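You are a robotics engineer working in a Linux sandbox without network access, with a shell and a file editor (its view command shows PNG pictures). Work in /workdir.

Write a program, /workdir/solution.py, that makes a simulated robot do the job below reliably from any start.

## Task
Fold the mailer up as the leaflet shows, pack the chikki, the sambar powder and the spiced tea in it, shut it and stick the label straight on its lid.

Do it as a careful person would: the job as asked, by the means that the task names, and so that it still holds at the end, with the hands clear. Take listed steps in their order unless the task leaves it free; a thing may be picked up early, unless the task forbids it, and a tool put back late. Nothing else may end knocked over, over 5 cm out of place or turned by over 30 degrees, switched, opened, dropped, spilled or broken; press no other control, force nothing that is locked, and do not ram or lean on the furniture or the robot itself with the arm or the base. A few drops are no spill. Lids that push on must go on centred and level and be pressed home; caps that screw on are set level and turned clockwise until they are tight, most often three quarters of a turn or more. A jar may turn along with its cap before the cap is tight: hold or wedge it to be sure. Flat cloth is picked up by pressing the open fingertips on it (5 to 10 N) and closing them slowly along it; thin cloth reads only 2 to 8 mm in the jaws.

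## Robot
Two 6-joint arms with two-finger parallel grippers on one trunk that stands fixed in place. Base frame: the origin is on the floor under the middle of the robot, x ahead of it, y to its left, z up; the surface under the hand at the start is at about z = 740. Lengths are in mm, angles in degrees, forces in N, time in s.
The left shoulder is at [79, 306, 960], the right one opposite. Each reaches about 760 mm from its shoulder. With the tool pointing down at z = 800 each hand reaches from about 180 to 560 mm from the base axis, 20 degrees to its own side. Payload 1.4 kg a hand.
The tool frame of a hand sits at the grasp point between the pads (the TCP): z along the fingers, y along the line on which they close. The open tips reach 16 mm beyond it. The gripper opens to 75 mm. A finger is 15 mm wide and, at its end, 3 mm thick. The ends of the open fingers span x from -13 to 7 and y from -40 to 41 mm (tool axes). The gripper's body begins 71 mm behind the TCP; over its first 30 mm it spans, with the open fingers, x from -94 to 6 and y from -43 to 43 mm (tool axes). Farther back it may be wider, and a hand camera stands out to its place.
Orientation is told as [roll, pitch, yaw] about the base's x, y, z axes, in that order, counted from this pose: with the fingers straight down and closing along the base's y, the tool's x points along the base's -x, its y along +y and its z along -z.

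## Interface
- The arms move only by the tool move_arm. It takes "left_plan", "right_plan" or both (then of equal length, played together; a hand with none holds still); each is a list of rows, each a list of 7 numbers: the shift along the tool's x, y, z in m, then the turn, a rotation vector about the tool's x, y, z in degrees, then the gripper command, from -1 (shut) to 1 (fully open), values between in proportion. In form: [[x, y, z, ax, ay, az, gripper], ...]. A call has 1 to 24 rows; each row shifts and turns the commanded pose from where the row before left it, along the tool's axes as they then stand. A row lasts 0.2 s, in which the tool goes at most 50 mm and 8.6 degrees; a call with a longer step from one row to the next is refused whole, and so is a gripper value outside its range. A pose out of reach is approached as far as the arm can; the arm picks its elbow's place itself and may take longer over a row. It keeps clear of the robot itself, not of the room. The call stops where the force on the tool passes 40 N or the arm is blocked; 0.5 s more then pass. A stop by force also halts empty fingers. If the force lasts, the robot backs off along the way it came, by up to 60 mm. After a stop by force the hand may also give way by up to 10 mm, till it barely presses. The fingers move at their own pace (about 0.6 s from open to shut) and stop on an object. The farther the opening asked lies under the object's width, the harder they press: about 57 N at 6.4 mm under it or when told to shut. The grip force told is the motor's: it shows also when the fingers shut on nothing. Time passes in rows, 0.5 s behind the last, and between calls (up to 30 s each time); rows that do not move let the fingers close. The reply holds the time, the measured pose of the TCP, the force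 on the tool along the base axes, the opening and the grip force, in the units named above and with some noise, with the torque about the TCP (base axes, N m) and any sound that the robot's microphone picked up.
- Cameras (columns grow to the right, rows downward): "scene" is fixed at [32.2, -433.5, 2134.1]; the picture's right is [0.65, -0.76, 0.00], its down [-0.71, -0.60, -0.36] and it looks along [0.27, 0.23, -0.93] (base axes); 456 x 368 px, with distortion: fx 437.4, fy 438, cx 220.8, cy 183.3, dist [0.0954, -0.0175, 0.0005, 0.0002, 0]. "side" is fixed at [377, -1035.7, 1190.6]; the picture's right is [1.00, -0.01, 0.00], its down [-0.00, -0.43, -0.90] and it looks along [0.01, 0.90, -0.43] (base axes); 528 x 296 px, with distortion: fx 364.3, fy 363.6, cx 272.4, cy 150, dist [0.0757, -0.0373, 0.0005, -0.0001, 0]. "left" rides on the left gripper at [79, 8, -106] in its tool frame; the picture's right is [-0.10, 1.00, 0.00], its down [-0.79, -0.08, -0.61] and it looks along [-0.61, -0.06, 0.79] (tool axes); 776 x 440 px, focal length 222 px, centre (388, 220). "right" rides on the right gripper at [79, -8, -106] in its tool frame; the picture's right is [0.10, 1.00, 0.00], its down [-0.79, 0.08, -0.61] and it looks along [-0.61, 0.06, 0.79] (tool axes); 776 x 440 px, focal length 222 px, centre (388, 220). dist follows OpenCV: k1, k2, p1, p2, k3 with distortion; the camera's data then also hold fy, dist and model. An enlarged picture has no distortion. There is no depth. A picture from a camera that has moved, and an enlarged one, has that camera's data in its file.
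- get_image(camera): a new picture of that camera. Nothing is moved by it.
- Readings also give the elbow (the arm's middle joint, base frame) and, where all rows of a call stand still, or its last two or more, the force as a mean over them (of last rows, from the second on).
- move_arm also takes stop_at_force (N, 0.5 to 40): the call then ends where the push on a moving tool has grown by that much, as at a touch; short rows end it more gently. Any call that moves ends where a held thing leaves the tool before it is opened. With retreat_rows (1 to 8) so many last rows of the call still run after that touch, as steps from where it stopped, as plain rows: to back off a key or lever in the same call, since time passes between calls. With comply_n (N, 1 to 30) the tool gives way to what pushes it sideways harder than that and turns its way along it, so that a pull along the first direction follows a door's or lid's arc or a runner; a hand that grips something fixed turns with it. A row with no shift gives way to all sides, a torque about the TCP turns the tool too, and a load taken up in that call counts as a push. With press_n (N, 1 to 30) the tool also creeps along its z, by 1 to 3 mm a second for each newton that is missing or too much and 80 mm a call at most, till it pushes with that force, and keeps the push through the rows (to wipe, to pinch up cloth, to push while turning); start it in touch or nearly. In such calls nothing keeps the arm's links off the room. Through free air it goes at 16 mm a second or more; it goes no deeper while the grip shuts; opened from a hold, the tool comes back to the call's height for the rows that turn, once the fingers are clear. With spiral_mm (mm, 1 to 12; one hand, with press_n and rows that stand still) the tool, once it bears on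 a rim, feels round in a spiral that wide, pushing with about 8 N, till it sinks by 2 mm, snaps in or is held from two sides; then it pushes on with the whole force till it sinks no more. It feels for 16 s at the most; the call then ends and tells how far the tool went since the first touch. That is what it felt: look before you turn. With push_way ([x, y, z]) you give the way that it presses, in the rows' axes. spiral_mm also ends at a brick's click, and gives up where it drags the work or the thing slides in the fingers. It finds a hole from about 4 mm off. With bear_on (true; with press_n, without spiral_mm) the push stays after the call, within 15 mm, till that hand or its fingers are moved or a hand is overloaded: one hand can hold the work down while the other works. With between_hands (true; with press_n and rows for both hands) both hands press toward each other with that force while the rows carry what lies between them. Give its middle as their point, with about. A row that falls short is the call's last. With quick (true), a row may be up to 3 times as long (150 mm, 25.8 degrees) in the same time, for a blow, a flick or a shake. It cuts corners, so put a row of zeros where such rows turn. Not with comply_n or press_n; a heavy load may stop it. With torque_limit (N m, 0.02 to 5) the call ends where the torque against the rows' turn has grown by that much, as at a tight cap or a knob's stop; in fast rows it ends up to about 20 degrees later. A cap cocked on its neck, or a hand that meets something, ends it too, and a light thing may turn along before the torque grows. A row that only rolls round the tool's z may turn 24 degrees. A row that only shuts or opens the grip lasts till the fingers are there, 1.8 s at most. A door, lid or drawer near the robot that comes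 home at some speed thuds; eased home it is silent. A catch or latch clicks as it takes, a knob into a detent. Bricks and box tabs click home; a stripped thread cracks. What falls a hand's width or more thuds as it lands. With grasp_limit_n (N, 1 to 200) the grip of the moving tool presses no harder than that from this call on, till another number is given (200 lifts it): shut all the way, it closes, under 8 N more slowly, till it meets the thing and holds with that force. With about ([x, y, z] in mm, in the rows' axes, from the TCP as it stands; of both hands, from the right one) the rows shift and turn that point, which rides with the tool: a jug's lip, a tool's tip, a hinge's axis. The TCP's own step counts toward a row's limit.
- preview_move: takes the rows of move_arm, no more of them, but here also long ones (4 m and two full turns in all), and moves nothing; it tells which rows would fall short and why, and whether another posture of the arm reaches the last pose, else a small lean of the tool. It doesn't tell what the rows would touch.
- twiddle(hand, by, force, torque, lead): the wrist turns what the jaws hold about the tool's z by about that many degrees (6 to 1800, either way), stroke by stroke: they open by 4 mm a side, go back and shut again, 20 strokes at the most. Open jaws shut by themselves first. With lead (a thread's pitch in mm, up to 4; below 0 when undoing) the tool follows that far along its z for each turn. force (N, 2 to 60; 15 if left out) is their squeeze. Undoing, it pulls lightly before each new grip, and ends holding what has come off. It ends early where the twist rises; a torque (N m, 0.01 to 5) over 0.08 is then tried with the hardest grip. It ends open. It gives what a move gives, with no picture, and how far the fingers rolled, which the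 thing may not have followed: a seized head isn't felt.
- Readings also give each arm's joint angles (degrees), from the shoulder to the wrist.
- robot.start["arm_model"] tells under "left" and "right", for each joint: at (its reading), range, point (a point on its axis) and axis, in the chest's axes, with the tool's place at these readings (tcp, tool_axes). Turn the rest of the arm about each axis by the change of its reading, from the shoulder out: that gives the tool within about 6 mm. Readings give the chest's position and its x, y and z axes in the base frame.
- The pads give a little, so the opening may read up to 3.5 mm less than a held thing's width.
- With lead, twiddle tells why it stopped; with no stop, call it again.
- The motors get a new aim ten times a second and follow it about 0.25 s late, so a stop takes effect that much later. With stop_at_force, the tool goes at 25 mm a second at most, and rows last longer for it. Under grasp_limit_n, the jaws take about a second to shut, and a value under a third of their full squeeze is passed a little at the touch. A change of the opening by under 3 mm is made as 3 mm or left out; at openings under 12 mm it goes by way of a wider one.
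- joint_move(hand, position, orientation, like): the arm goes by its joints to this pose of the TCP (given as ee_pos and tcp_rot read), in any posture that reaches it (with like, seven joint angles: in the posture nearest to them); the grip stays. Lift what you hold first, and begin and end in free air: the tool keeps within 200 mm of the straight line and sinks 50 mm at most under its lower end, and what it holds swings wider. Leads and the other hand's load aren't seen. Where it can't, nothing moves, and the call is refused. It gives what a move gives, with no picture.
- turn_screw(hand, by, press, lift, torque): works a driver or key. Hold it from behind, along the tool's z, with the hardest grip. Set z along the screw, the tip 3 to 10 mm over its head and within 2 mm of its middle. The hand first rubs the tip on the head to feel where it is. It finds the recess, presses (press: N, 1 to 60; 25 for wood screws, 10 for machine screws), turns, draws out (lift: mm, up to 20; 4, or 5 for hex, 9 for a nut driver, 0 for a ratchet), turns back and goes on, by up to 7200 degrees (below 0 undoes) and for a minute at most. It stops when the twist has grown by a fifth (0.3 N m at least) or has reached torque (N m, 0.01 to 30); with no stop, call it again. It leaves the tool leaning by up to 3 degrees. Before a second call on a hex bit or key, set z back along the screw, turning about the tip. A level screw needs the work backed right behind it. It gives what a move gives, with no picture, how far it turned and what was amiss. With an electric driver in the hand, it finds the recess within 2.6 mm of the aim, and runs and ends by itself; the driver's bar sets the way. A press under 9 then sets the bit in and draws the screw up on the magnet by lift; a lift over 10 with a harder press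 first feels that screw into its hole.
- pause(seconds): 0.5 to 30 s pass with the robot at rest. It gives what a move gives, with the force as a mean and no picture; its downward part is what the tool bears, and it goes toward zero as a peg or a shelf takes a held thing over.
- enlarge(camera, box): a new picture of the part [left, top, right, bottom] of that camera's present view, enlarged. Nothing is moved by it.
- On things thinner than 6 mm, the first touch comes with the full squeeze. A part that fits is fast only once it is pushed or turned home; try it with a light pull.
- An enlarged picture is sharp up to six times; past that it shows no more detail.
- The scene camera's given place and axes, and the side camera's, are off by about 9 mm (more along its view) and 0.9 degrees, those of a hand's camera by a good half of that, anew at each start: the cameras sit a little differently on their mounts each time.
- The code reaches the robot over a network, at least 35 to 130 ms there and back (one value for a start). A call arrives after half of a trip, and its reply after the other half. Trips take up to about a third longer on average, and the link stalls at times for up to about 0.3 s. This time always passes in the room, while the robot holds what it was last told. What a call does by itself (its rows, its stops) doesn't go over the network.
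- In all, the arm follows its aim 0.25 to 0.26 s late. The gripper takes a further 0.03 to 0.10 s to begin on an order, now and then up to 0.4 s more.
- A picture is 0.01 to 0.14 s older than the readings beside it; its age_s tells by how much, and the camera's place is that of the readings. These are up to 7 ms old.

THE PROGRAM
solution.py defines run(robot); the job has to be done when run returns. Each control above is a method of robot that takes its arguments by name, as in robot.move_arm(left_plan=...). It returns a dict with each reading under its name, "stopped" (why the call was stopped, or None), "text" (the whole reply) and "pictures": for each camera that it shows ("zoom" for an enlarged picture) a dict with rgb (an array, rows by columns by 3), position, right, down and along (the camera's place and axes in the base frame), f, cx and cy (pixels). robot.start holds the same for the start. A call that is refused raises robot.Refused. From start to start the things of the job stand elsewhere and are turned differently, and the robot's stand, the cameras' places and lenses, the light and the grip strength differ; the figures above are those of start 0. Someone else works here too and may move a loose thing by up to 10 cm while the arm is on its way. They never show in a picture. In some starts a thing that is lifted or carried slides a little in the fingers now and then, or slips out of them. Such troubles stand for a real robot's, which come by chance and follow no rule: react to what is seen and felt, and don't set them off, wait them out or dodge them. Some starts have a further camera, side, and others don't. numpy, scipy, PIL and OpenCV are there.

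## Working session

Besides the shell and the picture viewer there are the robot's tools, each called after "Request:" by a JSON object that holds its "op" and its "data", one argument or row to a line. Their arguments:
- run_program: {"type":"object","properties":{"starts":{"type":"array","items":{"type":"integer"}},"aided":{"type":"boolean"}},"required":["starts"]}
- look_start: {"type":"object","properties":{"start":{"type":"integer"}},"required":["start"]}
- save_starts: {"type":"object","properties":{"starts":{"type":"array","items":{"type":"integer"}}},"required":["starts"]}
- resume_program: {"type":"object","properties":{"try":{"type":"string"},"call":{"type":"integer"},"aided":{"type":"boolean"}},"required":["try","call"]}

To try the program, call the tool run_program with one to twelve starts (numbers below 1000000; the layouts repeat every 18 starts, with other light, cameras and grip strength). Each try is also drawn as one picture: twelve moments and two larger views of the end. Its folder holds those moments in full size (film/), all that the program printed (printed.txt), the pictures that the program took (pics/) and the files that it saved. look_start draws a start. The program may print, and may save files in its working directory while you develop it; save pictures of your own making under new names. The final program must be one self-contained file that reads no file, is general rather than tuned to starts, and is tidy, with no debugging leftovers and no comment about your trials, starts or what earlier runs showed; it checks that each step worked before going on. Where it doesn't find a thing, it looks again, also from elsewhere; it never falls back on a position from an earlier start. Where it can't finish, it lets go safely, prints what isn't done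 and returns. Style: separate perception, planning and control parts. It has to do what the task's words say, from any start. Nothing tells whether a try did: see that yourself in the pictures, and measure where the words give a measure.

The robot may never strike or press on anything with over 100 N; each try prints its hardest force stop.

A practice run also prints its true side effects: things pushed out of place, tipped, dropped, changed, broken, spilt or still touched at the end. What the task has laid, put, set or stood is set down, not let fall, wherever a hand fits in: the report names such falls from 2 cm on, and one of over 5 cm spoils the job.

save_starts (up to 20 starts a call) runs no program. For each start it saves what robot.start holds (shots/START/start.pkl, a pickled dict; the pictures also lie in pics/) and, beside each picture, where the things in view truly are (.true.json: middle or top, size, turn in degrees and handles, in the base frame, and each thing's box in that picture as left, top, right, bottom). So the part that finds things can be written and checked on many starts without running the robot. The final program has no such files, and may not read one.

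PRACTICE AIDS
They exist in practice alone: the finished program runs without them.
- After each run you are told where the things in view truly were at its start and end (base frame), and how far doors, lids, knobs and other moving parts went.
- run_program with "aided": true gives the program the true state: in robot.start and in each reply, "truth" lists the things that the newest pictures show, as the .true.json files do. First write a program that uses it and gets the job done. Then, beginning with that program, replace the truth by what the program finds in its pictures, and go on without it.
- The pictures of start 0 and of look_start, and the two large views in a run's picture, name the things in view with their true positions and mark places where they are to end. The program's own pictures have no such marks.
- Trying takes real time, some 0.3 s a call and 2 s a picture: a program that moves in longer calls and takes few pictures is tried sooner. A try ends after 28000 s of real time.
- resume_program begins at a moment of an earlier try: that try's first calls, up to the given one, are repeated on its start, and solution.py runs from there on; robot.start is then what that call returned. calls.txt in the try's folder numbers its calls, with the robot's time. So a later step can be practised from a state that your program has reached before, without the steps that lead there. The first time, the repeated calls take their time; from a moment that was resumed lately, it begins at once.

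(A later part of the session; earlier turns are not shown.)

View /workdir/runs/101_start128/film.png

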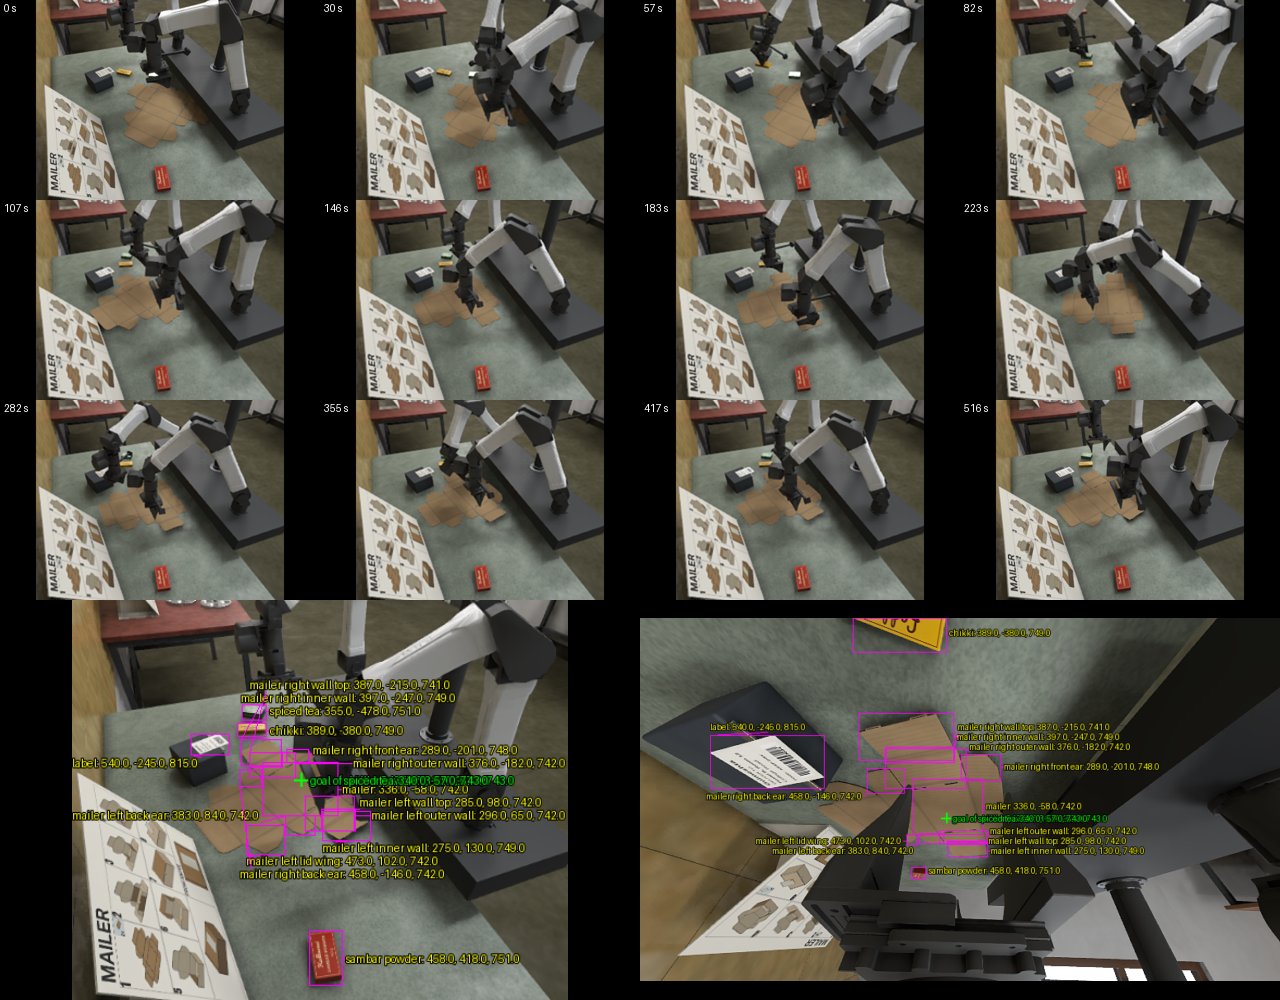

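View /workdir/runs/101_start135/film.png

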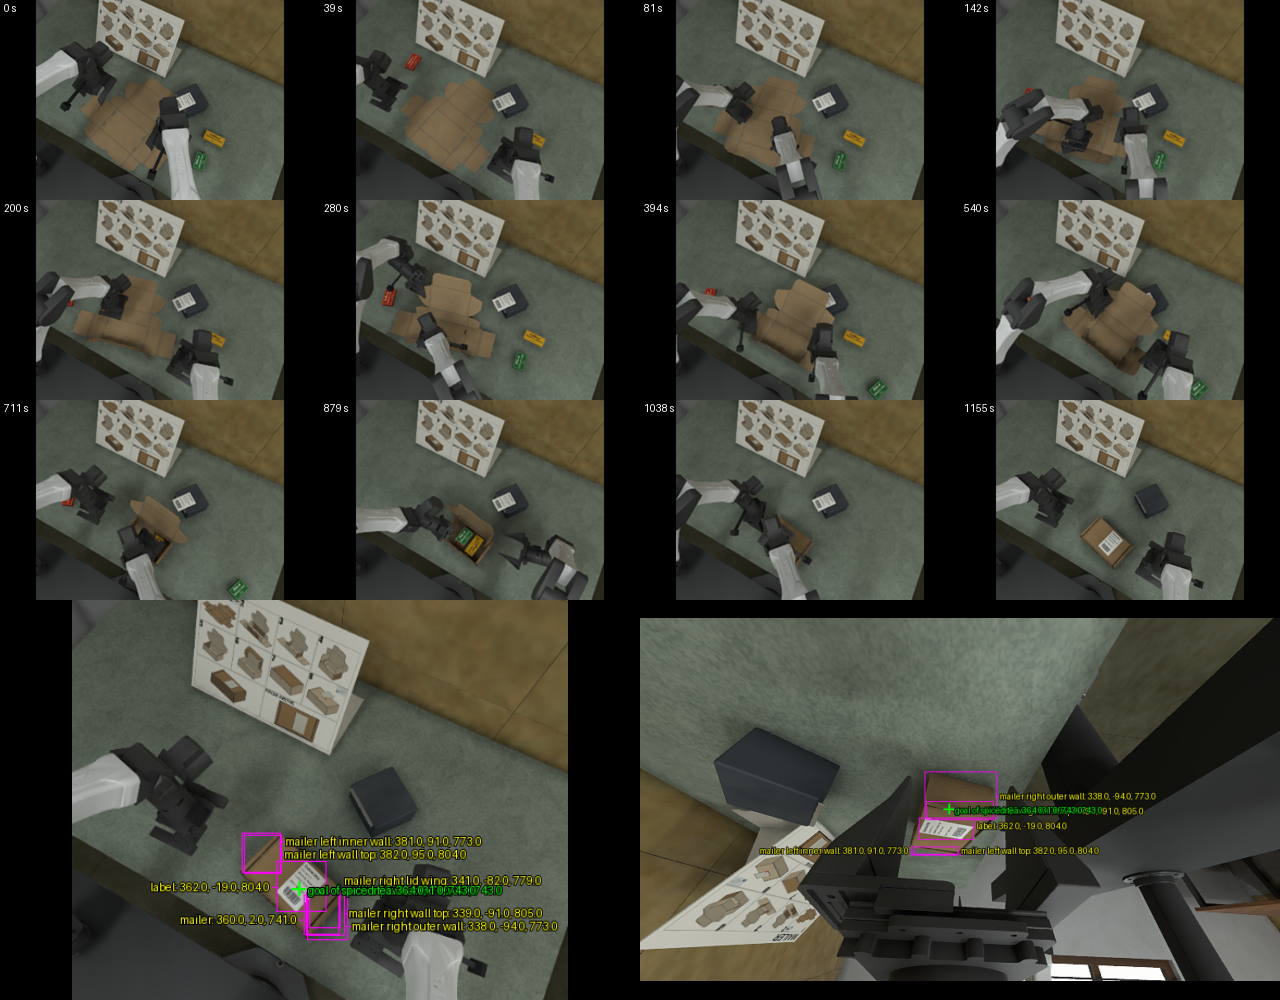

